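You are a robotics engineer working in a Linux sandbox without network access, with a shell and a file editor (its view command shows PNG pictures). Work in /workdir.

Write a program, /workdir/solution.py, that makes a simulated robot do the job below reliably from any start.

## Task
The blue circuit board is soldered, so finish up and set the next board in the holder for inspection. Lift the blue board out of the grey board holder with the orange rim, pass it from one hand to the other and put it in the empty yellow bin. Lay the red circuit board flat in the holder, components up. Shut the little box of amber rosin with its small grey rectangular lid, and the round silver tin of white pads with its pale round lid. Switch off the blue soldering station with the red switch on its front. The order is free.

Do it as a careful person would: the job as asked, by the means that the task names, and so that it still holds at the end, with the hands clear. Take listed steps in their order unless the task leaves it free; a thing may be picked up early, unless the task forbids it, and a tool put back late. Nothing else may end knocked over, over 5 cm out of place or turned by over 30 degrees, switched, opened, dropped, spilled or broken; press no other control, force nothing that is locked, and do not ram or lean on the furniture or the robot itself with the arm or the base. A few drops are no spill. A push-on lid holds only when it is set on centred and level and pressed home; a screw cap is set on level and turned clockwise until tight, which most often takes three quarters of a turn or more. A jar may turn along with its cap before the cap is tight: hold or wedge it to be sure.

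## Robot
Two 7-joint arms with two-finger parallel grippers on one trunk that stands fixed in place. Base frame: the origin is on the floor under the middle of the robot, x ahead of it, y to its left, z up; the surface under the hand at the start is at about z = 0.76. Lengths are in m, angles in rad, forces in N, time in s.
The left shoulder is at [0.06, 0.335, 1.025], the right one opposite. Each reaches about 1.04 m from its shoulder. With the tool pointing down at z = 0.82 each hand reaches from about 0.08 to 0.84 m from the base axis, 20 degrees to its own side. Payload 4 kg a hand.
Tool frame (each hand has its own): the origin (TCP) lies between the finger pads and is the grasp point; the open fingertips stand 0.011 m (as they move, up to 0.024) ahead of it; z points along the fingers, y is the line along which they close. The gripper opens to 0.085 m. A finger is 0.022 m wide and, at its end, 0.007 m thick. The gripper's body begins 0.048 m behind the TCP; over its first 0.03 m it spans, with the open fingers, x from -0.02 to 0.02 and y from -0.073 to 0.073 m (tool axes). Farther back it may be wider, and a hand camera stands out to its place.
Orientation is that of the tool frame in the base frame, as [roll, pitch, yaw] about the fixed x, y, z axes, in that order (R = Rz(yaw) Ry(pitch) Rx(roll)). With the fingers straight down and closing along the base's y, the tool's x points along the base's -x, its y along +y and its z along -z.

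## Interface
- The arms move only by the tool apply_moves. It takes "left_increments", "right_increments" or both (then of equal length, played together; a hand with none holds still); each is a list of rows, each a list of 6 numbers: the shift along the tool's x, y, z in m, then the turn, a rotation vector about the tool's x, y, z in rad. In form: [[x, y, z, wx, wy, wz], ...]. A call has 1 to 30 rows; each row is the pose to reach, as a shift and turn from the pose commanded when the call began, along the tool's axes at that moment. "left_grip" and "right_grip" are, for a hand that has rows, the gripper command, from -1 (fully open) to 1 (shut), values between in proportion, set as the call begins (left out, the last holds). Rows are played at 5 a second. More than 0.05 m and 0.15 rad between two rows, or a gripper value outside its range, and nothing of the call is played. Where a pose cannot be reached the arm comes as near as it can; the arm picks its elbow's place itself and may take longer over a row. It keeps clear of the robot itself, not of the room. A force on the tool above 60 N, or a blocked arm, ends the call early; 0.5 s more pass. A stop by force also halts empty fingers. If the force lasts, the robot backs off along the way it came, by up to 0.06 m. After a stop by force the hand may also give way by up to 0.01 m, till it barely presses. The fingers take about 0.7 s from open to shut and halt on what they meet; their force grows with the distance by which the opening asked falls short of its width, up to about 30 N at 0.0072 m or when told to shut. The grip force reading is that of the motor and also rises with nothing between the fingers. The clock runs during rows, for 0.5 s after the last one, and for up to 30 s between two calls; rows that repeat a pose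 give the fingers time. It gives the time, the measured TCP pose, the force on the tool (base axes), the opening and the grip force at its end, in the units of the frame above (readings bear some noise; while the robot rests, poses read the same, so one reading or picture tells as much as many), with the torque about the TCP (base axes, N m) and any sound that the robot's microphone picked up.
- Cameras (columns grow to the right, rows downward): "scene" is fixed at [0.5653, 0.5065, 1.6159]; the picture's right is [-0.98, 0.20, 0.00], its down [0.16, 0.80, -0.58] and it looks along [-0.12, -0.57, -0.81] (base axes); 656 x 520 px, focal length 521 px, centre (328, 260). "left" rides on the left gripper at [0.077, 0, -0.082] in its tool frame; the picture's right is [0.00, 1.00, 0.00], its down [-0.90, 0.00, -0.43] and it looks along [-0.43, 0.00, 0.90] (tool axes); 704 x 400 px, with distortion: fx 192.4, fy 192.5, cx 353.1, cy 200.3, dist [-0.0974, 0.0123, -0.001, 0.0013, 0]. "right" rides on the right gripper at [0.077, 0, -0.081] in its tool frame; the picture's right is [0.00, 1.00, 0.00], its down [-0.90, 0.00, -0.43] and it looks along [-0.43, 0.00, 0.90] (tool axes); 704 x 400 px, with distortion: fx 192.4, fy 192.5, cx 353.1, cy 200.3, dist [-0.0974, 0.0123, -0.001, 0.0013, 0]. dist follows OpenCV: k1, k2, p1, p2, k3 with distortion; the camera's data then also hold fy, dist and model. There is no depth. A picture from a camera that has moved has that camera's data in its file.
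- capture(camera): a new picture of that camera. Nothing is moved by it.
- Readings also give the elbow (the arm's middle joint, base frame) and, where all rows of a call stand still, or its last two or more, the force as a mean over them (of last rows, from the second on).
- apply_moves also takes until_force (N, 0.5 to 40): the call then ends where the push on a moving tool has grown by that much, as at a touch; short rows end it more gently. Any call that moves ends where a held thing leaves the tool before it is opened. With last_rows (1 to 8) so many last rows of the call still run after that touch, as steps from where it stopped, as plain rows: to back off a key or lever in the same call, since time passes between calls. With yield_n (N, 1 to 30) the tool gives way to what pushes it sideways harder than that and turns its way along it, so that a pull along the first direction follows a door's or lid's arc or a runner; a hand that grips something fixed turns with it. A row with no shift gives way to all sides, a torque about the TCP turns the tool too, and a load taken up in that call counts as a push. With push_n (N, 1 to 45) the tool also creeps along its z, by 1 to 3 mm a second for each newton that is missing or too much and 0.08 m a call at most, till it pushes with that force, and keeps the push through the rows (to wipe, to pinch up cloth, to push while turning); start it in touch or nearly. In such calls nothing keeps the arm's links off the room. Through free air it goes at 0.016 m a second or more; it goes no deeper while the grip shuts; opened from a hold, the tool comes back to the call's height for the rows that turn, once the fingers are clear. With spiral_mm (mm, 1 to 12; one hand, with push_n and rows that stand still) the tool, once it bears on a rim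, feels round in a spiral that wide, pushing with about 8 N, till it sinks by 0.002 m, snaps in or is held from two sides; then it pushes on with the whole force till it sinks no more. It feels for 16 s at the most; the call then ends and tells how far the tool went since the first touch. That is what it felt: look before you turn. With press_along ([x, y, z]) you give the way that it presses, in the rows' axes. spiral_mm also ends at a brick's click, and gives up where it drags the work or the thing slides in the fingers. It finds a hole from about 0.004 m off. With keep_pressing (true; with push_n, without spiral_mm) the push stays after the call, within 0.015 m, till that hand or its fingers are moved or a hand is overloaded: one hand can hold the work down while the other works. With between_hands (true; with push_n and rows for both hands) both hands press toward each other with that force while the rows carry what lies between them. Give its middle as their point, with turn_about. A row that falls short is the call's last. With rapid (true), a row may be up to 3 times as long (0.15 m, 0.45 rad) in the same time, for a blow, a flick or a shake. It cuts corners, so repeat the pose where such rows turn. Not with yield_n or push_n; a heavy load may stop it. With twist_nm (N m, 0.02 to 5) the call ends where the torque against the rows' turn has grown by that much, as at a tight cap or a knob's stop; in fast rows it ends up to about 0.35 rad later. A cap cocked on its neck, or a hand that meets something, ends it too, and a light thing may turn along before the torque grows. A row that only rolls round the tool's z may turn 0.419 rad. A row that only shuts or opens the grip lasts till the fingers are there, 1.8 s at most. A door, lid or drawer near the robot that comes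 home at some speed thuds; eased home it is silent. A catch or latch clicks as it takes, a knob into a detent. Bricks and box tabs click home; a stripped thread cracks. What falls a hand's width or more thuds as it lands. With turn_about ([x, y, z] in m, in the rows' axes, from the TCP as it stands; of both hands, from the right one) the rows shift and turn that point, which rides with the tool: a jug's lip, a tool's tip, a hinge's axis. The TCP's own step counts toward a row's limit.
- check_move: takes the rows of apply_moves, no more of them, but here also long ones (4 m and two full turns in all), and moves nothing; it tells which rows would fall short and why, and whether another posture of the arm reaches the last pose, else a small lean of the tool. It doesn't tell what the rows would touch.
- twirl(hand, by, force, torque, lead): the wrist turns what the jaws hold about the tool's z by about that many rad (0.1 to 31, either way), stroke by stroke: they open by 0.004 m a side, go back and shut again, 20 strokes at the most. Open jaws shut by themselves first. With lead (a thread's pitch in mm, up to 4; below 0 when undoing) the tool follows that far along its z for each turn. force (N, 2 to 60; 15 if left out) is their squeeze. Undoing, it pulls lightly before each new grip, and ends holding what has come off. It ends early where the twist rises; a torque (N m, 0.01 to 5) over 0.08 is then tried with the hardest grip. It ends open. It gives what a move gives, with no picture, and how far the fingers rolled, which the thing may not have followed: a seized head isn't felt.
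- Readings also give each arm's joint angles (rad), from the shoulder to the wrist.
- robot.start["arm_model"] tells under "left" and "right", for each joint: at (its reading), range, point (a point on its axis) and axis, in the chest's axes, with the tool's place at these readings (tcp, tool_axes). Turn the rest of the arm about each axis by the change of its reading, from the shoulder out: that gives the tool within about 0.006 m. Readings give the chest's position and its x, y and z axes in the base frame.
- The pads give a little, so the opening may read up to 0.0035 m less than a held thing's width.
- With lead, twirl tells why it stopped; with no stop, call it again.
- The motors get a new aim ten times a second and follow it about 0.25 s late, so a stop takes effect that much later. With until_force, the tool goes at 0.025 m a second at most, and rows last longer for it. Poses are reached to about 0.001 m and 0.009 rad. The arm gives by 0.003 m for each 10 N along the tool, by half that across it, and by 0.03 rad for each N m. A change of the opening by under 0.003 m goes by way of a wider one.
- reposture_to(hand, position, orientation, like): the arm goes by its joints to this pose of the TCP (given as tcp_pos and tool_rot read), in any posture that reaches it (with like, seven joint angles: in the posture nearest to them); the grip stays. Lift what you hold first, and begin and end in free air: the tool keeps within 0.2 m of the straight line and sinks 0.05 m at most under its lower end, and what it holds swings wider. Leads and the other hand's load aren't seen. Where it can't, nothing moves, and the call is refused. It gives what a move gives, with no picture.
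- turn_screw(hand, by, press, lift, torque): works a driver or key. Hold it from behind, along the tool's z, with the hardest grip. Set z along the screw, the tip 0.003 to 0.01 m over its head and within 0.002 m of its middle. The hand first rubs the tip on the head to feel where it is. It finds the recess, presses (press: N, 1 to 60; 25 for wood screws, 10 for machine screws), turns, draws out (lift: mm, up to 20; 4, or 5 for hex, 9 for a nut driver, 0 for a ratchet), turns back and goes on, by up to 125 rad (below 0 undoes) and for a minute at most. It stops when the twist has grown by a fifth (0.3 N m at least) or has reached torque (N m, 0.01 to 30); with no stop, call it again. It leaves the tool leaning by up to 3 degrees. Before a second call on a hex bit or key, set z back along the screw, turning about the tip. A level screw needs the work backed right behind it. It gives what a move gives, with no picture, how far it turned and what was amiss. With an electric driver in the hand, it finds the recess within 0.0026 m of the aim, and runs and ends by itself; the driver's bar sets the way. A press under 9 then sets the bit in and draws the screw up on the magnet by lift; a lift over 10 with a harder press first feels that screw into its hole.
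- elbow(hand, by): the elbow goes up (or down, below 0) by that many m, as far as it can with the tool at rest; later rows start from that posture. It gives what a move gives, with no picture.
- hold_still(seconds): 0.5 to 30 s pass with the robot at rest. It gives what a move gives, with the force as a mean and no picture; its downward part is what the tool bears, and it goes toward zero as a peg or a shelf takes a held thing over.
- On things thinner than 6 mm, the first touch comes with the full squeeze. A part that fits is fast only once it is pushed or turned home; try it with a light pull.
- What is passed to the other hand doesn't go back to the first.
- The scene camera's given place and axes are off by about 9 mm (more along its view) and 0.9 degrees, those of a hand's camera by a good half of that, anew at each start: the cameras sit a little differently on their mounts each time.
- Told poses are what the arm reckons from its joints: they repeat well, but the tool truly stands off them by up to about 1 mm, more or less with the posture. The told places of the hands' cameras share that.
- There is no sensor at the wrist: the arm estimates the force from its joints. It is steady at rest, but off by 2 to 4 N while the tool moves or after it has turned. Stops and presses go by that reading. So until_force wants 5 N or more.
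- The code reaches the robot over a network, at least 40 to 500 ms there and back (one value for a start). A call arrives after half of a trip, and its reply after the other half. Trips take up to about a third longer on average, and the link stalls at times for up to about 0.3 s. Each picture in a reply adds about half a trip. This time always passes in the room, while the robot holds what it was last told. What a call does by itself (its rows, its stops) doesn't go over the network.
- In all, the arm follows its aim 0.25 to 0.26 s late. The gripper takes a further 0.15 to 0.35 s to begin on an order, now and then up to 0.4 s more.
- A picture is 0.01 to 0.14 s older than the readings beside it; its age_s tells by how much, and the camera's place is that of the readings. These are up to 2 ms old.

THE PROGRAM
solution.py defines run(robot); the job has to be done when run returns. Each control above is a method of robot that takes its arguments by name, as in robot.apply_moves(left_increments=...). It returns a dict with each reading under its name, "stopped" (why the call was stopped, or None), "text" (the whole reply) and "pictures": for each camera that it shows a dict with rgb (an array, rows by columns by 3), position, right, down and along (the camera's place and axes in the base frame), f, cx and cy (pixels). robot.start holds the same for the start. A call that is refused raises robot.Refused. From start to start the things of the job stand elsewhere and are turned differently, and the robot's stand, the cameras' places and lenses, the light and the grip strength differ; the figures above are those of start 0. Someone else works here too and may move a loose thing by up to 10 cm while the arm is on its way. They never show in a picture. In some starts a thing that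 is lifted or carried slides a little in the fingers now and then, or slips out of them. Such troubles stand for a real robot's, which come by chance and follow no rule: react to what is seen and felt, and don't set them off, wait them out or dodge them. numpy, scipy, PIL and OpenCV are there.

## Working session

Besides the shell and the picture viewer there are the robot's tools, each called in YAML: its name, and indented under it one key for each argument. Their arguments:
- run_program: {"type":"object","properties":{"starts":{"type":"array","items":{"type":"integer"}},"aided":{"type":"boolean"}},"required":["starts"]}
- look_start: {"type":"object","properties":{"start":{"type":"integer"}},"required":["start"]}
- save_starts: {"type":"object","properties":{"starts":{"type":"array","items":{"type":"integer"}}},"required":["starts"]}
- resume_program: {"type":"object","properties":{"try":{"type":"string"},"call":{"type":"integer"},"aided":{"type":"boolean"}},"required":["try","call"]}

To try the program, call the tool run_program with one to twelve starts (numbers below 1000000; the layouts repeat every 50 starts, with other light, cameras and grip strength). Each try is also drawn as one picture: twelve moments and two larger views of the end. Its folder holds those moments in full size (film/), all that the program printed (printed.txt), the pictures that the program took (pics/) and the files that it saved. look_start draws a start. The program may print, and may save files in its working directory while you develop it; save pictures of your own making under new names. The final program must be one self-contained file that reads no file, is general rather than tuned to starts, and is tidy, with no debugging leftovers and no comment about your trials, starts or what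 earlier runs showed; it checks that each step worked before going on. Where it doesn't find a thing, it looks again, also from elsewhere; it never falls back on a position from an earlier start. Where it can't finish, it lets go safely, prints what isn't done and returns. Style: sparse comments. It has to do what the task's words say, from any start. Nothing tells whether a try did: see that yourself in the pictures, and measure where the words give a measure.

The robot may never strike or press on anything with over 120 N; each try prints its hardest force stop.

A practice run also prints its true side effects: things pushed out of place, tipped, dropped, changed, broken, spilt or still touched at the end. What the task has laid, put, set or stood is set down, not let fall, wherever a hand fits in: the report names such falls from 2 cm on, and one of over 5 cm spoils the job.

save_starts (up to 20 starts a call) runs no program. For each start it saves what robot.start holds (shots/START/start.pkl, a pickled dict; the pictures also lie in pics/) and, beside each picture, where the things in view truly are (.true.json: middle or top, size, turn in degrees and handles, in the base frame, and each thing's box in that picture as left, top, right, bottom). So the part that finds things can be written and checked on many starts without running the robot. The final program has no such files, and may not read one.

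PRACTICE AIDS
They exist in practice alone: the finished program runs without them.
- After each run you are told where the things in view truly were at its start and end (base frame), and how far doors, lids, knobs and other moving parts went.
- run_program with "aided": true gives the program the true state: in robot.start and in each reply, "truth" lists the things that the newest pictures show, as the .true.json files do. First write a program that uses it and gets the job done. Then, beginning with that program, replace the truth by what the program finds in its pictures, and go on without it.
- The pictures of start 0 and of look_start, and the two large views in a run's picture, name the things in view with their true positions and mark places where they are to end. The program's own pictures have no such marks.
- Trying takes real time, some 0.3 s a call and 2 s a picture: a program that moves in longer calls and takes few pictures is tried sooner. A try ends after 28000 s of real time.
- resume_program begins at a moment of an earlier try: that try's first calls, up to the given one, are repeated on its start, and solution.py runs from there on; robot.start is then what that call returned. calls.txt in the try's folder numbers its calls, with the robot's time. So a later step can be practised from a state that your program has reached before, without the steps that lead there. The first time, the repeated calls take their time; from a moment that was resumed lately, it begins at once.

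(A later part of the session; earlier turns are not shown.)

```bash
cd /workdir && cat src/f_fetch.py
```

```text
# ---------------------------------------------------------------- fetching from under the monitor

SHAFT_SLOPES = ((0.0085, 0.15), (0.009, 0.11), (0.0095, 0.225), (0.011, 0.195))  # height at the box, slant


def slanted(x, z, tilt, width):
    """A hand leaning forward along x, the lower corner of its fingertips at (x, 0, z)."""
    return down((x, 0, z), PI, -tilt) @ shift(0.011, 0, -tip(width))


def canted(angle):
    """A roll about the axis of the lying screwdriver."""
    return shift(z=0.008) @ turn(x=-angle) @ shift(z=-0.008)


class Fetcher(Bench):
    """Gets the rosin box out of places where an upright hand cannot work."""

    def __init__(self, robot):
        super().__init__(robot)
        self.rosin_home = self.driver_home = self.ashtray_home = None

    def monitor_corner(self):
        if MONITOR not in self.places:
            raise Setback("the monitor could not be made out")
        return at_height(self.places[MONITOR] @ shift(-MONITOR.half[0], MONITOR.half[1]), TABLE)

    def skimming(self, hand, frame, least=0.029):
        """The pose at a height that just clears the bench's small things."""
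        lowest = at(frame, np.vstack([hand.load_points, (-0.011, 0, tip(0))]))[:, 2].min() - TABLE
        return shift(z=np.clip(lowest, least, 0.045) - lowest) @ frame

    def glide(self, hand, goal, ignore=()):
        """Bring a leaning hand to the goal low over the bench, backing out and in as far as it takes.

        The screwdriver's tip sweeps wide, so it goes higher wherever the monitor allows.
        """
        if not hand.load and (hand.aim[:3, 2] @ goal[:3, 2] < 0.8 or hand.aim[2, 3] > TABLE + 0.08):
            self.travel(hand, self.skimming(hand, backed(goal, 0.03)))

        def room(frames):
            return self.clearance(frames, hand.width, (hand.load, *ignore), hand.load_points)

        def lane(end, distance):
            for frame in [end] + [self.skimming(hand, backed(end, d)) for d in (min(distance, 0.06), distance)]:
                yaw, roll, pitch = Rotation.from_matrix((frame @ FLIP)[:3, :3]).as_euler("ZXY")
                yield np.r_[at(frame), yaw % (2 * PI), -pitch, roll]

        def course(out, back_in):
            stops = list(lane(hand.aim, out)) + list(lane(goal, back_in))[::-1]
            return [down(p[:3], *p[3:]) for a, b in zip(stops, stops[1:])
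                    for p in np.linspace(a, b, int(max(norm((b - a)[:3]) / 0.012, norm((b - a)[3:]) / 0.06)) + 2)]

        rows = max((course(*lengths) for lengths in itertools.product((0, 0.03, 0.06, 0.12, 0.18), repeat=2)),
                   key=lambda rows: min(room(rows), 0.012) - 5e-5 * len(rows))
        if room(rows) < min(0.001, room([hand.aim, goal]) - 0.002):
            raise Setback("there is no free way over the bench")
        highs = [self.skimming(hand, row, 0.045) for row in rows]
        free = [hand.load is DRIVER and room([high]) > 0.008 for high in highs[1:-1]]
        shares = np.minimum(ndimage.distance_transform_edt([False, *free, False]) / 4, 1)
        stopped = hand.play([row + share * (high - row) for row, high, share in zip(rows, highs, shares)])
        if stopped:
            raise Setback(f"the {hand.side} hand was stopped: {stopped}")
        hand.move(goal)

    def peer(self, hand):
        """Seek the box from the front, under the monitor, and then round the monitor's left end."""
        def look_from(x, y):
            self.glide(hand, self.skimming(hand, self.monitor_corner() @ down((x, y, 0), PI, -1.15), 0.041))
            return self.look(hand)

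        def found():
            middle = at(self.monitor_corner(), (0.03, -0.07, 0))[:2]
            return self.recognise([self.masked(view) for view in views], ROSIN, middle, 0.2) is not None

        if not hand.load:
            hand.grip(0.018)
        views = [look_from(-0.17, -0.05), look_from(-0.16, 0.04)]
        self.note_monitor(views)
        if not found() or at(inv(self.monitor_corner()) @ self.places[ROSIN])[0] > 0.045:
            views += [look_from(0.02, 0.085), look_from(0.07, 0.085)]
            self.glide(hand, backed(hand.aim, 0.15))
            if not found():
                self.places.pop(ROSIN, None)

    def slanted_grip(self, hand, thing, margin):
        """The best leaning grip that has room: tool pose, the thing's pose in the tool, opening and width."""
        if thing is DRIVER and self.driver_home is None:
            far = at(inv(self.monitor_corner()) @ self.places[ROSIN])[0] > 0.085
            ways = [(-tilt, 0, 0, -0.031 if far else -0.018, tilt, 0.017, 0.028) for tilt in (1.15, 1.05, 0.95, 0.85)]
        elif thing is DRIVER:
            ways = [(abs(tilt - 0.8) - 10 * x, yaw, 0, x, tilt, 0.017, 0.03)
                    for yaw in (0, PI) for x in (0.01, -0.01, -0.025, -0.034) for tilt in np.arange(0.35, 1.2, 0.1)]
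        else:
            ways = [(tilt + 2 * abs(skew) - 30 * x, quarter * PI / 2, skew, x, tilt, width, width + length * abs(np.sin(skew)) + 0.012)
                    for quarter, (width, length) in enumerate([(0.017, 0.034), (0.034, 0.017)] * 2)
                    for skew in np.arange(-0.6, 0.61, 0.1) for x in (0, -0.008) for tilt in np.arange(0.35, 1.0, 0.1)
                    if width < length or (abs(skew) < 0.25 and x == 0)]
        for _, yaw, skew, x, tilt, width, opening in sorted(ways):
            grip = turn(z=yaw) @ slanted(x, 0.0012, tilt, width)
            frame = self.places[thing] @ turn(z=skew) @ grip
            if frame[0, 2] > -0.3 and self.clearance([frame, backed(frame, 0.015)], opening, (thing, DRIVER)) > margin \
                    and self.clearance([frame], width, (thing, DRIVER)) > margin and hand.reaches(frame):
                return frame, inv(grip), opening, width
        return None

    def scoop(self, hand, thing):
        """Take the thing with a leaning hand, looking at it from two sides on the way in."""
        def plan():
            way = self.slanted_grip(hand, thing, 0.0035) or self.slanted_grip(hand, thing, 0.002)
            if way is None:
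                del self.places[thing]
                raise Setback(f"there is no room to take the {thing.name}")
            return way

        for aside in (0.05, 0.0):
            frame, _, opening, _ = plan()
            stands = [self.skimming(hand, backed(frame, 0.05 + aside) @ shift(y=y)) for y in (aside, -aside)]
            self.glide(hand, max(stands, key=lambda stand: self.clearance([stand], opening)))
            hand.grip(opening)
            if self.recognise([self.masked(self.look(hand))], thing, at(self.places[thing])[:2], 0.12) is None:
                del self.places[thing]
                raise Setback(f"the {thing.name} is no longer where it was")
        frame, held, opening, width = plan()
        hand.grip(opening)
        if thing is DRIVER and self.driver_home is None:
            self.driver_home, held = self.places[DRIVER], held @ shift(z=0.0015)
            self.grip_flats(hand, frame)
        else:
            self.glide(hand, shift(z=0.005) @ backed(frame, 0.008), (thing,))
            if hand.feel(frame, 9):
                hand.move(shift(z=0.002) @ hand.aim)
        if abs(hand.grip(0) - width) > 0.004:
            hand.grip(opening)
            raise Setback(f"the fingers missed the {thing.name}")
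        hand.load, hand.held, hand.held_width = thing, held, hand.width
        hand.move(shift(z=0.008) @ backed(hand.aim, 0.012), 0.004)

    def grip_flats(self, hand, frame):
        """Catch the six-sided handle by two flats, between which it cannot roll, and press it deep into the fingers."""
        driver = self.places[DRIVER]
        x = at(inv(driver) @ frame, (-0.011, 0, tip(0.017)))[0]
        above, near, on = (driver @ canted(0.45) @ slanted(x, z, 0.9, 0.02) for z in (0.027, 0.0096, 0.0079))
        self.glide(hand, above, (DRIVER,))
        for pose, opening in ((near, 0.02), (on, 0.0125)):
            hand.feel(pose, 7)
            hand.grip(opening)
        hand.move(shift(z=0.004) @ on)
        hand.move(driver @ slanted(x, 0.014, 0.9, 0.016), swing=0.06)
        for z in (0.003, -0.001, -0.002):
            if hand.feel(shift(z=z) @ frame, 30):
                break

    def lay_down(self, hand, pose):
        thing, goal = hand.load, pose @ inv(hand.held)
        self.glide(hand, shift(z=0.012) @ goal)
        hand.land(goal, 0.008)
        if not self.check_load(hand):
            raise Setback(f"the {thing.name} has slipped out")
        self.let_go(hand)
        self.places[thing] = pose

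    def stroke(self, hand):
        """Tool poses for one sweep of the screwdriver that brings the box forward; it slides square to the shaft."""
        corner, box = self.monitor_corner(), self.places[ROSIN]
        outline, from_tip = at(box, ROSIN.hull), inv(hand.held @ shift(*DRIVER_TIP))

        def has_room(*frames):
            return self.clearance(frames, hand.width, (DRIVER, ROSIN), hand.load_points) > 0.0005

        def cost(option):
            side, yaw, length, over = option
            way = at(turn(z=yaw), (0, side * length, 0))
            behind, left, _ = at(inv(corner), at(box) + way)
            cramped = max(0, 0.028 - FOOT.distance(self.places[FOOT], outline + way).min())
            astray = 1.5 * max(0, left + 0.01 + 0.4 * behind) + 0.6 * max(0, -0.09 - left) - 0.3 * left
            return max(behind, -0.035) + 1.5 * cramped + astray - 1.5 * min(over, 0.024)

        options = itertools.product((-1, 1), yaw_of(corner) + np.arange(-0.9, 0.7, 0.05),
                                    (0.02, 0.03, 0.045, 0.06), (0.028, 0.023, 0.019, 0.015, 0.01))
        for (side, yaw, length, over), (height, slant) in itertools.product(sorted(options, key=cost), SHAFT_SLOPES):
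            shaft = shift(*at(box)) @ turn(z=yaw)
            beside = -(side * at(inv(shaft), outline)[:, 1]).min() + 0.006
            begin, end, eased = (shaft @ shift(over, side * y, height - over * slant) @ turn(y=slant) @ from_tip
                                 for y in (-beside, length - 0.01, length - beside))
            if has_room(begin, end):
                *way_in, out = (shaft @ shift(over - back, side * (y - beside), 0.03) @ turn(y=0.02) @ from_tip
                                for back, y in ((0.025, 0.008), (0.004, 0.008), (0.004, 0), (0.025, length)))
                frames = [*way_in, begin, end, eased, out]
                if has_room(*frames) and hand.reaches(*frames):
                    return frames
        raise Setback("the screwdriver does not reach the rosin box")

    def rake(self, hand):
        before = self.places[ROSIN]
        hover, *sweep = self.stroke(hand)
        self.glide(hand, hover)
        for frame in sweep:
            hand.move(frame, 0.004, swing=0.03)
        self.peer(hand)
        if ROSIN not in self.places or norm(at(self.places[ROSIN] - before)) < 0.003:
            raise Setback("the rosin box did not follow the screwdriver")

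    def borrow_driver(self, hand):
        if not hand.load:
            self.whereabouts(DRIVER)
            self.scoop(self.use(hand), DRIVER)

    def return_driver(self):
        if self.driver_home is not None:
            self.borrow_driver(self.right)
            by_flats = self.right.held_width < 0.0168
            self.lay_down(self.right, self.driver_home @ shift(z=0.003) @ canted(0.33) if by_flats else self.driver_home)
            self.places[DRIVER], self.driver_home = self.driver_home, None

    def move_ashtray(self, hand, spot):
        """Lift the ashtray a little and set it down on another spot of the monitor's foot."""
        grip = turn(z=yaw_of(self.monitor_corner())) @ slanted(0.003, 0.024, 1.15, 0.075)
        place = at(self.locate(hand, ASHTRAY, PI)[0])
        frame = shift(*place) @ grip
        self.travel(hand, backed(frame, 0.06), 0.085)
        if hand.feel(frame, 9, 0.004) or hand.grip(0.05) < 0.058:
            hand.move(backed(hand.aim, 0.06), 0.005, 0.085)
            raise Setback("the fingers missed the ashtray")
        hand.play([shift(*p) @ shift(z=0.004) @ grip for p in [place, place, *np.linspace(place, spot, 16)]])
        hand.land(shift(*spot) @ grip, 0.0)
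        self.places[ASHTRAY] = shift(*spot)
        hand.grip(0.085)
        hand.move(backed(hand.aim, 0.07), 0.008)
        if norm(at(self.locate(hand, ASHTRAY, PI)[0]) - spot) > 0.01:
            raise Setback("the ashtray is not where it was set down")

    def bare_spot(self, hand):
        """A pose for the box on bare bench, as near its old place as leaves room for an upright hand."""
        points = grid(shift(*self.rosin_home[:2] - (0.15, 0), TABLE), 0.22, 0.004)
        shade = fuse(hand.survey, points, lambda rgb: np.log(rgb.max(-1) + 20))
        busy = ndimage.maximum_filter(np.nan_to_num(ndimage.morphological_gradient(shade, 3), nan=1.0), 15)
        points, busy = points[::3, ::3].reshape(-1, 3), busy[::3, ::3].ravel()
        for point in points[np.argsort(np.maximum(busy, 0.45) + norm(points - self.rosin_home, axis=1))]:
            pose = shift(*point) @ turn(z=yaw_of(hand.aim @ hand.held) - bearing(hand.aim[:, 2]))
            upright = down(point + (0, 0, 0.03), -PI / 2)
            if self.clearance([pose @ inv(hand.held), upright], 0.05, (ROSIN,)) > 0.012 and hand.reaches(shift(0.03) @ upright):
                return pose
        raise Setback("there is no free spot for the rosin box")

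    def free_hands(self):
        for hand in self.hands:
            if hand.load is ROSIN:
                self.lay_down(hand, self.bare_spot(hand))
            elif hand.load not in (None, DRIVER):
                self.put_back(hand)
        self.return_driver()

    def tidy_up(self):
        self.free_hands()
        if self.ashtray_home is not None:
            self.move_ashtray(self.use(self.right), self.ashtray_home)
            self.ashtray_home = None

    def fetch_rosin(self):
        hand = self.use(self.right)
        if self.rosin_home is None:
            self.rosin_home = at(self.places[ROSIN])
        for _ in range(14):
            if self.slanted_grip(hand, ROSIN, 0.006 if hand.load else 0.003):
                break
            corner = self.monitor_corner()
            aside = at(corner, (-0.058, -0.278, 0))
            if not hand.load and at(inv(corner) @ self.places[ROSIN])[1] < -0.1 and norm(at(self.whereabouts(ASHTRAY)) - aside) > 0.015:
                self.ashtray_home = at(self.places[ASHTRAY]) if self.ashtray_home is None else self.ashtray_home
                self.move_ashtray(hand, aside)
            self.borrow_driver(hand)
            self.rake(hand)
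        self.return_driver()
        self.scoop(hand, ROSIN)
        self.lay_down(hand, self.bare_spot(hand))
```

```bash
cd /workdir && cat src/e_bench.py
```

```text
# ---------------------------------------------------------------- looking, picking and carrying

SAFE = 0.89
PARK = {"left": down((0.36, 0.47, 1.02), 1.5), "right": down((0.38, -0.45, 1.02), -1.5)}
SURVEY = {
    "left": [(0.42, 0.33, 0.97, 0.5, 0), (0.42, 0.10, 0.92, 0.3, 0), (0.58, 0.12, 0.90, 0.8, 0),
             (0.42, 0.05, 0.89, 1.5, 0), (0.55, 0.18, 0.90, 2.3, 0), (0.60, 0.12, 0.90, PI, -0.9),
             (0.50, 0.10, 0.89, PI, -0.4), (0.42, 0.20, 0.94, 4.3, 0)],
    "right": [(0.45, -0.05, 0.90, -0.2, 0), (0.60, -0.10, 0.90, -0.4, 0), (0.60, -0.28, 0.90, -0.6, 0),
              (0.56, -0.36, 0.90, -1.6, 0), (0.52, -0.20, 0.89, -2.4, 0), (0.60, -0.12, 0.89, PI, -0.9),
              (0.52, -0.25, 0.89, PI, -0.4), (0.50, 0.0, 0.90, -4.3, 0)],
}
WHOLE_BENCH = (0.6, 0.02), (0.42, 0.58)


class Bench:
    def __init__(self, robot):
        readings = dict(robot.start)
        self.left, self.right = self.hands = Hand(robot, "left", readings), Hand(robot, "right", readings)
        self.places = {}

    def rise(self, hand, z):
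        if hand.pose[2, 3] < z - 0.002:
            if MONITOR in self.places and MONITOR.distance(
                    self.places[MONITOR], at(at_height(hand.aim, z), hand_points(hand.width))).min() < 0.004:
                hand.move(shift(z=0.012) @ backed(hand.aim, 0.06), 0.01)
            hand.play(hand.line(at_height(hand.aim, z), 0.03))

    def untwist(self, hand):
        """Low work lets the arm twist; set that right well clear of everything."""
        if abs(hand.angles[[2, 4]]).max() > 1.0 and not hand.load:
            self.rise(hand, SAFE)
            clear = np.r_[0.48, hand.chain.shoulder[1] / 2, 1.02]
            hand.play([shift(*way) @ hand.aim for way in np.linspace(0, clear - at(hand.aim), 15)])
            for posture in hand.chain.unwinding(hand.angles, down(clear, PI)):
                if not hand.take_posture(hand.chain.forward(posture)[0], posture):
                    break

    def park(self, hand):
        self.untwist(hand)
        if not hand.is_at(PARK[hand.side], 0.01):
            self.rise(hand, 0.96)
            hand.swing(PARK[hand.side])
        if abs(hand.angles[[2, 4]]).max() > 0.5:
            hand.reposture(PARK[hand.side], 0.2)

    def use(self, hand):
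        self.park(self.left if hand is self.right else self.right)
        return hand

    def hand_for(self, *things):
        for hand in self.hands:
            if hand.load in things:
                return hand
        spots = np.array([at(self.whereabouts(thing)) for thing in things])
        return self.use(min(self.hands, key=lambda hand: abs(norm(spots - hand.chain.shoulder, axis=1) - 0.53).max()))

    def clearance(self, frames, width, ignore=(), load=np.zeros((0, 3))):
        """The least distance between the known things and a hand at any of these poses."""
        shape = np.vstack([hand_points(width), load])
        points = np.vstack([at(frame, shape) for frame in frames])
        low, high = points.min(0), points.max(0)
        return min([thing.distance(pose, points).min() for thing, pose in self.places.items() if thing not in ignore
                    and norm((np.clip(pose[:3, 3], low, high) - pose[:3, 3])[:2]) < norm(thing.body[:2]) / 2 + 0.03] + [0.03])

    def travel(self, hand, goal, opening=None):
        """Bring an empty hand to the goal from above."""
        self.untwist(hand)
        self.rise(hand, SAFE)
        above = at_height(goal, max(SAFE, goal[2, 3]))
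        if self.clearance(hand.line(above, 0.03), hand.width) < 0.005:
            for frame in (hand.aim, above):
                hand.move(shift(x=-0.1) @ frame, 0.04)
        hand.swing(above)
        hand.move(goal, opening=opening)

    def carry(self, hand, goal):
        """Bring the load to the goal, no higher and no farther round than it takes to clear what is in the way."""
        lows = [TABLE + 0.04 + frame[2, 3] - at(frame, hand.load_points)[:, 2].min() for frame in (hand.aim, goal)]

        def route(back, extra):
            begin, end = (at_height(frame, max(frame[2, 3], low + extra)) for frame, low in zip((hand.aim, goal), lows))
            return [begin, shift(-back) @ begin, shift(-back) @ end, end] if back else [begin, end]

        def room(stops):
            frames = [frame for a, b in zip(stops, stops[1:]) for frame in hand.line(b, 0.015, begin=a)]
            return min(round(self.clearance(frames, hand.width, (hand.load,), hand.load_points), 3), 0.008)

        begin, *stops = max((route(back, extra) for back in (0, 0.1) for extra in np.arange(0, 0.09, 0.01)), key=room)
        hand.move(begin)
        for stop in stops:
            hand.swing(stop)
        hand.move(goal)

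    def look(self, hand):
        return View(hand, hand.call("capture", camera=hand.side)["pictures"][hand.side])

    def masked(self, view):
        """The view without what the load and the monitor hide."""
        if view.hand.load:
            view.hide(at(view.tool, view.hand.load_points))
        if MONITOR in self.places:
            for y in np.linspace(-0.95, 0.95, 20):
                block = np.array(list(itertools.product((-1, 1), (y - 0.05, y + 0.05), (0, 0.04, 0.1))))
                view.hide(at(self.places[MONITOR], block * (*MONITOR.half, 1)))
        return view

    def note_monitor(self, views):
        monitor = find_monitor(views)
        if monitor is not None:
            self.places[MONITOR] = monitor
            self.places[FOOT] = at_height(monitor @ shift(-0.028), TABLE)
            self.places[NECK] = at_height(monitor @ shift(0.033), TABLE)

    def survey(self, hand):
        """Picture the bench from many sides; the first time, also measure the camera's mount."""
        self.untwist(self.use(hand))
        self.rise(hand, SAFE)
        if not hand.load:
            hand.grip(0.085)
        views = []
        for *position, yaw, tilt in SURVEY[hand.side]:
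            hand.swing(down(position, yaw, tilt))
            views.append(self.masked(self.look(hand)))
        if not hand.survey:
            hand.mount = calibrate(views)
            for view in views:
                view.take_mount()
        hand.survey = views

    def in_bin(self, pose):
        return BIN in self.places and (abs(at(inv(self.places[BIN]) @ pose)[:2]) < BIN.half).all()

    def fits_in_bin(self, points):
        local = at(inv(self.places[BIN]), points)
        inside = (abs(local[:, :2]) < BIN.half - 0.011).all(1)
        return (local[:, 2] > np.where(inside, BIN_FLOOR - 1e-4, BIN.top + 0.006)).all()

    def recognise(self, views, thing, middle, half, askew=False):
        """Search the views for the thing and note its place. Returns its pose, or None."""
        levels = (BED, BIN_FLOOR * self.in_bin(shift(*middle))) if thing is BLUE else (0.0,)
        tries = [(z, LYING) for z in levels] + [(z, ASKEW) for z in (0.005, 0.014, 0.023, 0.032) if askew and thing in CARRIED]
        pose, share = None, 0.0
        for z, slack in tries:
            found, matching = search(views, thing, shift(*middle, TABLE + z), half, slack)
            matching -= 0.07 * (slack is ASKEW)
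            if matching > share:
                pose, share = found, matching
            if share > 0.86:
                break
        if share < thing.sure:
            return None
        if thing is DRIVER and thing in self.places:
            pose = pose @ turn(z=PI if pose[:, 0] @ self.places[thing][:, 0] < 0 else 0)
        elif thing in (BLUE, RED, DRIVER):
            pose = right_way_round(views, thing, pose)
        self.places[thing] = pose
        return pose

    def whereabouts(self, thing):
        """Where the thing was last seen; a thing that is lost is sought all over the bench."""
        for hand in sorted(self.hands, key=lambda hand: hand.is_at(PARK[hand.side], 0.01)):
            if thing not in self.places:
                self.survey(hand)
                self.recognise(hand.survey, thing, *WHOLE_BENCH, askew=True)
        if thing not in self.places:
            raise Setback(f"the {thing.name} is nowhere to be seen")
        return self.places[thing]

    def viewpoints(self, hand, spot, yaw):
        """Two poses side by side from which the camera sees the spot, as near to this yaw as may be."""
        homeward = (hand.chain.shoulder - spot)[:2] / norm((hand.chain.shoulder - spot)[:2])
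        for back in (0, 0.04, -0.04, 0.08, -0.08, 0.12, 0.17):
            for swing in (0, 0.4, -0.4, 0.9, -0.9, 1.5, -1.5, 2.3, -2.3):
                middle = down((*spot[:2] + back * homeward, SAFE), yaw + swing) @ shift(x=-0.06 if hand.load else 0)
                pair = [middle @ shift(y=-0.03), middle @ shift(y=0.03)]
                if at(inv(middle), spot)[0] > -0.015 and self.clearance(pair, 0.085) > 0.012 and hand.reaches(*pair):
                    return pair
        raise Setback("there is no place to look from")

    def inspect(self, hand, spot, yaw=None):
        views = []
        for frame in self.viewpoints(hand, spot, hand.chain.split(hand.aim)[5] if yaw is None else yaw):
            self.travel(hand, frame, None if hand.load else 0.085)
            views.append(self.masked(self.look(hand)))
        return views

    def locate(self, hand, thing, yaw=None):
        """Look at the thing closely; if it is not there, look from another side, then everywhere."""
        yaw = hand.chain.split(hand.aim)[5] if yaw is None else yaw
        for _ in range(2):
            spot = at(self.whereabouts(thing))
            self.use(hand)
            for swing in (0.0, 1.6):
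                views = self.inspect(hand, spot, yaw + swing)
                pose = self.recognise(views, thing, spot[:2], 0.13, askew=True)
                if pose is not None and norm((at(pose) - spot)[:2]) > 0.02:
                    views = self.inspect(hand, at(pose), yaw + swing)
                    pose = self.recognise(views, thing, at(pose)[:2], 0.03, askew=True)
                if pose is not None:
                    return pose, views
            del self.places[thing]
        raise Setback(f"the {thing.name} could not be made out")

    def choose(self, hand, frames, width, ignore=(), extra=None):
        """Index of the reachable pose with the most room around it and the least turning to get there."""
        now = hand.chain.split(hand.aim)[5]
        costs = []
        for index, frame in enumerate(frames):
            inside = self.in_bin(frame) and self.fits_in_bin(at(frame, hand_points(width)))
            room = self.clearance([frame, at_height(frame, SAFE)], width, (*ignore, BIN) if inside else ignore)
            cost = 0.05 * abs(hand.chain.split(frame)[5] - now) + 100 * max(0.0, 0.015 - room)
            costs.append((cost + (extra[index] if extra else 0), index, room))
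        for _, index, room in sorted(costs):
            if room > -0.002 and hand.reaches(frames[index], at_height(frames[index], SAFE - 0.02)):
                return index
        return None

    def pick(self, hand, thing, grips, opening, width, costs=None):
        """Take the thing by one of the grips: tool poses in its frame, for the fingers shut on it."""
        def best_grip(pose):
            index = self.choose(hand, [pose @ grip for grip in grips], opening, (thing, HOLDER), costs)
            return None if index is None else grips[index]

        grip = best_grip(self.whereabouts(thing))
        pose, views = self.locate(hand, thing, None if grip is None else hand.chain.split(self.places[thing] @ grip)[5])
        grip = best_grip(pose)
        if grip is None:
            raise Setback(f"the {thing.name} cannot be reached")
        self.travel(hand, shift(z=0.03) @ pose @ grip, opening)
        views.append(self.look(hand))
        if fit(views[-1:], thing, pose)[1] < 0.7 * thing.sure:
            raise Setback(f"the {thing.name} is no longer where it was")
        pose = self.places[thing] = fit(views, thing, pose)[0]

        hand.settle(shift(z=0.009) @ pose @ grip)
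        goal = shift(z=-0.009) @ hand.aim
        growth = tip(width) - tip(opening)
        if hand.feel(shift(z=-growth - (0.004 if thing.hue is None else 0.001)) @ goal):
            goal = at_height(goal, hand.pose[2, 3] + growth + 0.0004)
        hand.move(goal)
        if hand.pose[2, 3] > (pose @ grip)[2, 3] + 0.0025:
            raise Setback(f"the fingers met something beside the {thing.name}")
        if abs(hand.grip(0) - width) > 0.003:
            hand.grip(opening)
            raise Setback(f"the fingers missed the {thing.name}")
        hand.load, hand.held, hand.held_width = thing, inv(hand.pose) @ pose, hand.width
        hand.move(shift(z=0.012) @ hand.aim, 0.005)

    def check_load(self, hand):
        """False if the load is gone; it is then taken to lie under the hand."""
        if hand.load and hand.width < hand.held_width - 0.004:
            pose = hand.pose @ hand.held
            self.places[hand.load] = shift(*at(pose)[:2], TABLE) @ turn(z=yaw_of(pose))
            hand.load = None
        return hand.load is not None

    def measure_load(self, hand, view):
        """Find how the load sits in the fingers now."""
        thing = hand.load
        if not self.check_load(hand):
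            raise Setback(f"the {thing.name} has slipped out")
        if thing in (TIN_LID, ROSIN_LID):
            hand.held = lid_in_fingers(view, thing, hand.held)
            return
        best, best_share = hand.held, 0.0
        for angle, x in itertools.product((0, 0.1, -0.1, 0.22, -0.22), (0, 0.004, -0.004)):
            held, share = fit([view], thing, shift(x) @ turn(z=angle) @ hand.held, (0.01, 0.01, 0.0005, 0.02, 0.02, 0.5), held=True)
            if share > best_share + 0.1:
                best, best_share = held, share
        if best_share > 0.4:
            hand.held = best

    def let_go(self, hand):
        self.places[hand.load] = hand.pose @ hand.held
        hand.load = None
        hand.grip(hand.width + 0.011)
        hand.play(hand.line(shift(z=0.03) @ hand.aim, 0.008))

    def put_back(self, hand):
        """Set the load down where it was taken from."""
        goal = self.places[hand.load] @ inv(hand.held)
        self.carry(hand, shift(z=0.015) @ goal)
        hand.land(goal, 0.035)
        self.let_go(hand)
```

```bash
cd /workdir && cat src/g_job.py; timeout 500 python3 dev/t9.py .08 .1 | tail -30
```

```text
# ---------------------------------------------------------------- the job

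LID_OFFSETS = np.array([(0, 0), (0, 0), (1, 0), (-1, 0), (0, 1), (0, -1)]) * 0.0015


class Job(Fetcher):
    def __init__(self, robot):
        super().__init__(robot)
        self.passed = False
        self.tries = self.misses = 0

    def take_stock(self):
        for hand in (self.right, self.left):
            self.park(hand)
            if not hand.survey:
                self.survey(hand)
        views = self.left.survey + self.right.survey
        for thing in (STATION, HOLDER, BLUE, RED, BIN, TIN, TIN_LID, ROSIN, ROSIN_LID, CARTON, DRIVER):
            self.recognise(views, thing, *WHOLE_BENCH)
        self.note_monitor(views)
        if MONITOR in self.places:
            self.recognise(views, ASHTRAY, at(self.places[FOOT], (-0.05, 0, 0))[:2], 0.12)

    def switch_off(self):
        station = self.whereabouts(STATION)
        hand = self.use(self.left)
        station = station @ turn(z=PI if station[0, 0] < 0 else 0)
        front = station @ shift(0.002 - STATION.half[0], 0, 0.045) @ turn(y=-PI / 2)

        def look_at_front(sideways):
            self.travel(hand, station @ down((-0.15, sideways, 0.09), PI, -1.0), 0.085)
            return self.look(hand)

        def glow(view):
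            display = fuse([view], grid(front @ shift(0.025), (0.012, 0.035), 0.001), lambda rgb: rgb[..., 0] - rgb[..., 2])
            return np.mean(display > 60)

        views = [look_at_front(sideways) for sideways in (0.02, -0.04)]
        if self.tries and glow(views[-1]) < 0.02:
            return
        switch, share = search(views, SWITCH, front @ shift(-0.012), (0.008, 0.045), (0.02, 0.02, 0.004, 0.001, 0.001, 0.5))
        if share < SWITCH.sure:
            raise Setback("the red switch could not be made out")
        off_side = at(switch, (0, 0, SWITCH.top)) - (0, 0, 0.006)
        touch = down(off_side, yaw_of(station) + PI, -0.9) @ shift(-0.011, 0, -tip(0))
        inward = station[:3, 0]
        hand.move(shift(*-0.04 * inward) @ shift(z=0.02) @ touch, opening=0)
        hand.move(shift(*-0.012 * inward) @ touch)
        hand.feel(shift(*0.012 * inward) @ touch, min(8 + 3 * self.tries, 14), 0.001)
        hand.play(hand.line(shift(*-0.05 * inward) @ shift(z=0.02) @ touch, 0.015))
        if glow(look_at_front(-0.04)) > 0.02:
            raise Setback("the station's display is still lit")

    def pick_board(self, hand, board, tilts=(0.0,)):
        """Take a board by its capacitor, best with the fingers closing toward the board's middle."""
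        spot = capacitor(board)
        ways = [(swing, tilt) for tilt in tilts for swing in np.arange(24) * PI / 12]
        grips = [down(spot + (0, 0, 0.004 + 0.005 * abs(tilt)), bearing(spot) + PI / 2 + swing, tilt)
                 @ shift(-0.006 * np.sign(tilt), 0, -tip(0.008)) for swing, tilt in ways]
        self.pick(hand, board, grips, 0.018, 0.008, [abs(np.sin(swing)) + 10 * abs(tilt) for swing, tilt in ways])

    def pass_blue_board(self):
        giver, taker = self.use(self.right), self.left
        if not giver.load:
            self.pick_board(giver, BLUE, (0.0, 0.15, -0.15, 0.3, -0.3))
        take = down((0.022, 0, 0.001), 0, -0.95) @ shift(z=-0.009)
        short = shift(z=-0.06)
        options = []
        for z, x, y, yaw in itertools.product((0.045, 0.065, 0.085), (0.42, 0.49), (0.03, -0.03, -0.09), (1.57, 2.0, 1.2)):
            board = shift(x, y, TABLE + z) @ turn(z=yaw)
            below = min(thing.distance(pose, at(at_height(board, TABLE))) for thing, pose in self.places.items() if thing is not BLUE)
            options.append((z - 0.2 * min(below, 0.06) + 0.002 * abs(yaw - 1.57), board))
        board = next((board for _, board in sorted(options, key=lambda option: option[0])
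                      if self.clearance([board @ take, board @ take @ short], 0.07, (BLUE,)) > 0.008
                      and giver.reaches(board @ inv(giver.held)) and taker.reaches(board @ take, board @ take @ short)), None)
        if board is None:
            raise Setback("there is no room to pass the blue board")
        self.carry(giver, board @ inv(giver.held))
        self.measure_load(giver, self.look(giver))
        self.travel(taker, giver.pose @ giver.held @ take @ short, 0.068)
        self.measure_load(giver, self.look(giver))
        board = giver.pose @ giver.held
        seen, share = fit([self.look(taker)], BLUE, board, (0.002, 0.002, 0.0005, 0.002, 0.002, 0.01))
        board = seen if share > BLUE.sure else board
        if taker.feel(board @ take, 8, 0.005) or abs(taker.grip(0) - 2 * BLUE.half[1]) > 0.004:
            taker.grip(0.068)
            taker.move(taker.aim @ short)
            raise Setback("the second hand did not get the blue board")
        taker.load, taker.held, taker.held_width = BLUE, inv(taker.pose) @ board, taker.width
        self.passed = True
        self.let_go(giver)
        giver.move(shift(*-0.08 * board[:3, 0]) @ shift(z=0.03) @ giver.aim)

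    def pose_in_bin(self, hand):
        """The tool pose that brings the board to the bin's floor as level as the walls allow."""
        floor = self.whereabouts(BIN) @ shift(z=BIN_FLOOR)
        corners = at(hand.held, np.array([(x, y, 0) for x in (-1, 1) for y in (-1, 1)]) * (*BLUE.half, 0))
        shape = np.vstack([hand_points(hand.width + 0.011), corners])
        yaws = [skew + quarter * PI / 2 for skew in (0, 0.3, -0.3, 0.6, -0.6) for quarter in range(4)]
        for pitch, along, yaw in itertools.product(np.arange(0, 1.0, 0.05), (0, -0.02, -0.035), yaws):
            frame = turn(z=yaw) @ shift(along) @ turn(y=-pitch) @ inv(hand.held)
            frame = floor @ shift(z=-at(frame, corners)[:, 2].min()) @ frame
            if self.fits_in_bin(at(frame, shape)) and hand.reaches(frame, shift(z=0.08) @ frame):
                return frame
        self.put_back(hand)
        raise Setback("the hand does not fit into the bin with this grip")

    def bin_blue_board(self):
        if not self.passed:
            self.pass_blue_board()
        hand = self.use(self.left)
        if not hand.load:
            self.pick_board(hand, BLUE)
        self.carry(hand, shift(z=0.068) @ self.pose_in_bin(hand))
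        self.confirm(hand, BIN)
        goal = self.pose_in_bin(hand)
        self.carry(hand, shift(z=0.068) @ goal)
        if not hand.feel(shift(z=0.008) @ goal, 9, 0.005):
            hand.land(goal, 0.006)
        if not self.check_load(hand) or hand.pose[2, 3] > goal[2, 3] + 0.01:
            raise Setback("the blue board was not brought to the bin's floor")
        self.let_go(hand)
        board, views = self.locate(hand, BLUE)
        self.recognise(views, BIN, at(board)[:2], 0.13)
        if not self.in_bin(board):
            raise Setback("the blue board is not in the bin")

    def confirm(self, hand, target):
        """One picture before setting down: how the load sits, and where its target stands now."""
        view = self.look(hand)
        self.measure_load(hand, view)
        view.hide(at(view.tool, hand.load_points))
        pose, share = fit([view], target, self.places[target])
        if share < 0.85 * target.sure:
            if self.recognise([view], target, at(pose)[:2], 0.13) is None:
                self.locate(hand, target)
            raise Setback(f"the {target.name} is no longer where it was")
        self.places[target] = pose
        return pose

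    def lean_red_board(self, hand):
        """Set the board down with one long edge in the pocket and the other on the rim."""
        leaning = shift(0, 0.0028 - RED.half[1], BED) @ turn(x=0.1) @ shift(y=RED.half[1])
        if not hand.load:
            self.pick_board(hand, RED)
        ways = [turn(z=yaw) @ leaning for yaw in (0, PI)]
        holder = self.whereabouts(HOLDER)
        index = self.choose(hand, [holder @ way @ inv(hand.held) for way in ways], 0.02, (RED, HOLDER))
        if index is None:
            self.put_back(hand)
            raise Setback("the holder cannot be reached with this grip")
        self.carry(hand, self.peek_pose(hand, shift(z=0.026) @ holder @ ways[index] @ inv(hand.held)))
        holder = self.confirm(hand, HOLDER)
        self.carry(hand, shift(z=0.016) @ holder @ ways[index] @ inv(hand.held))
        self.measure_load(hand, self.look(hand))
        goal = holder @ ways[index] @ inv(hand.held)
        hand.settle(shift(z=0.01) @ goal)
        hand.land(shift(z=-0.01) @ hand.aim, 0.002)
        if self.check_load(hand):
            self.let_go(hand)

    def peek_pose(self, hand, above):
        """A pose near `above` in which the load does not hide what is under that pose."""
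        yaw = hand.chain.split(above)[5]
        reach = 2 * hand.load.half[1] + 0.008
        for swing in (0, 0.6, -0.6, 1.2, -1.2, 1.6, -1.6):
            frame = shift(*at(turn(z=yaw + swing), (reach, 0, 0))) @ above
            if self.clearance([frame], hand.width, (hand.load,), hand.load_points) > 0.007 and hand.reaches(frame):
                return frame
        return shift(*at(turn(z=yaw), (0.02, 0, 0.07))) @ above

    def seat_red_board(self):
        if HOLDER.distance(self.whereabouts(HOLDER), at(self.whereabouts(BLUE))) < 0.005:
            raise Setback("the holder is not empty")
        hand = self.hand_for(RED, HOLDER)
        if hand.load or HOLDER.distance(self.places[HOLDER], at(self.places[RED])) > 0.005:
            self.lean_red_board(hand)
        fingers = [down((0, 0, tip(0)), yaw) for yaw in (0, PI)]
        index = self.choose(hand, [shift(z=0.04) @ self.places[HOLDER] @ frame for frame in fingers], 0, (RED, HOLDER))
        yaw = yaw_of(self.places[HOLDER]) + PI * (index or 0)
        holder, views = self.locate(hand, HOLDER, yaw)
        board, share = search(views, RED, holder @ shift(z=BED + 0.002), 0.02, ASKEW)
        lies = inv(holder) @ board if share > 0.4 else None
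        if lies is None or abs(lies[0, 3]) > 0.0065 or abs(lies[1, 3]) > 0.009 or abs(lies[1, 0]) > 0.15:
            self.lean_red_board(hand)
            raise Setback("the red board lay askew on the holder")
        side = np.sign(lies[1, 3] - 0.03 * lies[1, 2])
        yaw = yaw_of(holder) + PI * round(wrap(yaw - yaw_of(holder)) / PI)

        def fingertips(y, z):
            return down(at(holder, (lies[0, 3], side * (y + 0.007), z + tip(0))), yaw)

        edge = RED.half[1] + abs(lies[1, 3])
        self.travel(hand, fingertips(edge - 0.006, 0.028), 0)
        hand.feel(fingertips(edge - 0.006, 0.016), step=0.001)
        level = max(hand.pose[2, 3] - tip(0) - holder[2, 3] - 0.0011, 0.0192)
        hand.move(fingertips(edge + 0.004, level + 0.004))
        hand.move(fingertips(edge + 0.004, level), 0.002)
        hand.feel(fingertips(RED.half[1] - 0.003, level), 8, 0.001)
        hand.move(fingertips(0.007, 0.028))
        hand.feel(fingertips(0.007, 0.010), 10, 0.0015)
        height = hand.pose[2, 3] - tip(0) - holder[2, 3]
        self.rise(hand, SAFE)
        if height > BED + RED.top + 0.002:
            raise Setback("the red board still rests on the rim")
        holder, views = self.locate(hand, HOLDER, yaw)
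        board, share = fit(views, RED, holder @ shift(lies[0, 3], 0, BED))
        if share < 0.4 or abs(at(inv(holder) @ board)[1]) > 0.0015:
            raise Setback("the red board is not seen in the pocket")

    def lid_grips(self, hand, vessel, lid):
        """The grips on the lid that leave the hand room above the vessel, and their width."""
        if lid.round:
            return [down((0, 0, tip(0.063)), yaw) for yaw in np.arange(16) * PI / 8], 0.063
        widths = (0.017, 0.034) * 2
        grips = [down((0, 0, tip(width)), quarter * PI / 2) for quarter, width in enumerate(widths)]
        index = self.choose(hand, [self.places[vessel] @ shift(z=vessel.top) @ grip for grip in grips], 0.04, (vessel, lid))
        return ([], 0) if index is None else (grips[index % 2::2], widths[index])

    def shut(self, vessel, lid, seat):
        """Set the lid on, centred and level, and press until it snaps home."""
        hand = self.hand_for(vessel, lid)
        if not hand.load:
            grips, width = self.lid_grips(hand, vessel, lid)
            if not grips:
                raise Setback(f"there is no room above the {vessel.name}")
            self.pick(hand, lid, grips, width + 0.01, width)
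        ways = [turn(z=yaw) @ shift(z=seat) for yaw in np.arange(0, 2 * PI, PI / 8 if lid.round else PI)]
        frames = [self.places[vessel] @ way @ inv(hand.held) for way in ways]
        index = self.choose(hand, frames, hand.width + 0.011, (vessel, lid))
        if index is None:
            self.put_back(hand)
            raise Setback(f"the {vessel.name} cannot be reached with this grip")
        self.carry(hand, self.peek_pose(hand, shift(z=0.04 - seat) @ frames[index]))
        goal = self.confirm(hand, vessel) @ ways[index] @ inv(hand.held)
        self.carry(hand, shift(z=0.04 - seat) @ goal)
        hand.settle(shift(z=0.006) @ goal @ shift(*LID_OFFSETS[self.misses % len(LID_OFFSETS)]))
        hand.heard.clear()
        if not hand.feel(shift(z=-0.011) @ hand.aim, step=0.001) or not self.check_load(hand):
            raise Setback(f"the {lid.name} did not meet the {vessel.name}")
        hand.press(15)
        if not any("snap" in sound for sound in hand.heard):
            self.misses += 1
            hand.play(hand.line(shift(z=0.025) @ hand.aim, 0.005))
            raise Setback(f"the {lid.name} did not snap home")
        self.let_go(hand)
        pose, share = fit(self.inspect(hand, at(self.places[vessel])), lid, self.places[vessel] @ shift(z=seat))
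        if "pop" in hand.heard[-1] or share < 0.5 or norm((at(pose) - at(self.places[vessel]))[:2]) > 0.004:
            raise Setback(f"the {lid.name} is not seen on the {vessel.name}")

    def shut_tin(self):
        self.shut(TIN, TIN_LID, 0.023)

    def rosin_in_the_open(self):
        return (ROSIN in self.places and self.right.load is not ROSIN and self.driver_home is None
                and self.lid_grips(self.hand_for(ROSIN, ROSIN_LID), ROSIN, ROSIN_LID)[0])

    def shut_rosin(self):
        if not self.rosin_in_the_open():
            self.free_hands()
            self.peer(self.use(self.right))
            self.whereabouts(ROSIN)
            if not self.rosin_in_the_open():
                self.fetch_rosin()
        self.shut(ROSIN, ROSIN_LID, 0.013)

    def attempt(self, step, task):
        """Try a step until it has worked; if it will not, say so and free the hands."""
        self.misses = 0
        for self.tries in range(12):
            try:
                return step()
            except Setback as setback:
                print(f"{task}: {setback}")
                for hand in self.hands:
                    self.check_load(hand)
        print("NOT DONE:", task)
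        try:
            self.free_hands()
        except Setback:
            for hand in filter(self.check_load, self.hands):
                hand.land(at_height(hand.aim, TABLE), 0.0)
                self.let_go(hand)


def run(robot):
    job = Job(robot)
    job.attempt(job.take_stock, "look over the bench")
    job.attempt(job.switch_off, "switch off the soldering station")
    job.attempt(job.shut_tin, "shut the tin")
    job.attempt(job.bin_blue_board, "put the blue board in the bin")
    job.attempt(job.seat_red_board, "lay the red board in the holder")
    job.attempt(job.shut_rosin, "shut the rosin box")
    job.attempt(job.tidy_up, "put borrowed things back")
    job.attempt(lambda: [job.park(hand) for hand in job.hands], "take the hands away")
    yaw -37 over 28 slant 0.22 -> [-0.007 -0.068] tip [ 0.021 -0.077] head -36 tilt 0.85 open 32 w 17 5.0s
12 [ 0.065 -0.059] None | driver True 0.2s
    yaw -49 over 28 slant 0.15 -> [ 0.042 -0.079] tip [ 0.068 -0.093] None 5.0s
    yaw 0 over 28 slant 0.15 -> [ 0.042 -0.034] tip [ 0.07  -0.044] None 4.7s
    yaw -49 over 28 slant 0.15 -> [-0.003 -0.073] tip [ 0.023 -0.088] head -30 tilt 0.85 open 42 w 17 5.0s
38 [ 0.071 -0.023] None | driver True 0.5s
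    yaw -34 over 28 slant 0.15 -> [ 0.037 -0.073] tip [ 0.066 -0.08 ] None 5.3s
    yaw 3 over 28 slant 0.15 -> [ 0.035 -0.028] tip [ 0.063 -0.037] None 3.9s
    yaw -37 over 28 slant 0.22 -> [-0.002 -0.076] tip [ 0.027 -0.085] head -25 tilt 0.85 open 39 w 17 5.3s
30 [ 0.105 -0.116] None | driver True 1.4s
    yaw 9 over 23 slant 0.15 -> [ 0.096 -0.057] tip [ 0.121 -0.063] None 4.2s
    yaw -34 over 28 slant 0.15 -> [ 0.071 -0.094] tip [ 0.1   -0.101] None 5.7s
    yaw 17 over 28 slant 0.22 -> [ 0.053 -0.036] tip [ 0.083 -0.038] None 3.8s
    yaw -37 over 28 slant 0.15 -> [ 0.026 -0.072] tip [ 0.054 -0.081] None 6.2s
    yaw 32 over 28 slant 0.22 -> [-0.005 -0.021] tip [ 0.024 -0.015] head 21 tilt 0.95 open 32 w 17 5.1s
9 [ 0.107 -0.173] None | driver True 1.6s
    yaw -11 over 10 slant 0.19 -> [ 0.113 -0.144] tip [ 0.121 -0.155] None 7.1s
    yaw 0 over 23 slant 0.15 -> [ 0.113 -0.084] tip [ 0.136 -0.094] None 6.0s
    yaw 3 over 23 slant 0.15 -> [ 0.111 -0.054] tip [ 0.135 -0.062] None 6.4s
    yaw -43 over 28 slant 0.15 -> [ 0.071 -0.098] tip [ 0.098 -0.109] None 5.5s
    yaw 17 over 28 slant 0.22 -> [ 0.053 -0.04 ] tip [ 0.083 -0.041] None 5.2s
    yaw -49 over 28 slant 0.15 -> [ 0.019 -0.07 ] tip [ 0.045 -0.084] None 5.8s
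    yaw 32 over 28 slant 0.22 -> [-0.012 -0.019] tip [ 0.017 -0.013] head 27 tilt 0.85 open 29 w 17 4.1s
21 [ 0.101 -0.183] None | driver True 0.6s
    yaw -14 over 10 slant 0.19 -> [ 0.112 -0.139] tip [ 0.119 -0.151] None 5.8s
    yaw 3 over 23 slant 0.15 -> [ 0.109 -0.079] tip [ 0.132 -0.088] None 5.4s
    yaw -46 over 23 slant 0.11 -> [ 0.077 -0.11 ] tip [ 0.1  -0.12] None 5.8s
    yaw 11 over 28 slant 0.22 -> [ 0.065 -0.052] tip [ 0.094 -0.056] None 4.4s
    yaw -49 over 28 slant 0.15 -> [ 0.031 -0.081] tip [ 0.057 -0.096] None 5.1s
    yaw 26 over 28 slant 0.22 -> [ 0.005 -0.027] tip [ 0.034 -0.024] head 15 tilt 0.95 open 32 w 17 3.9s
```

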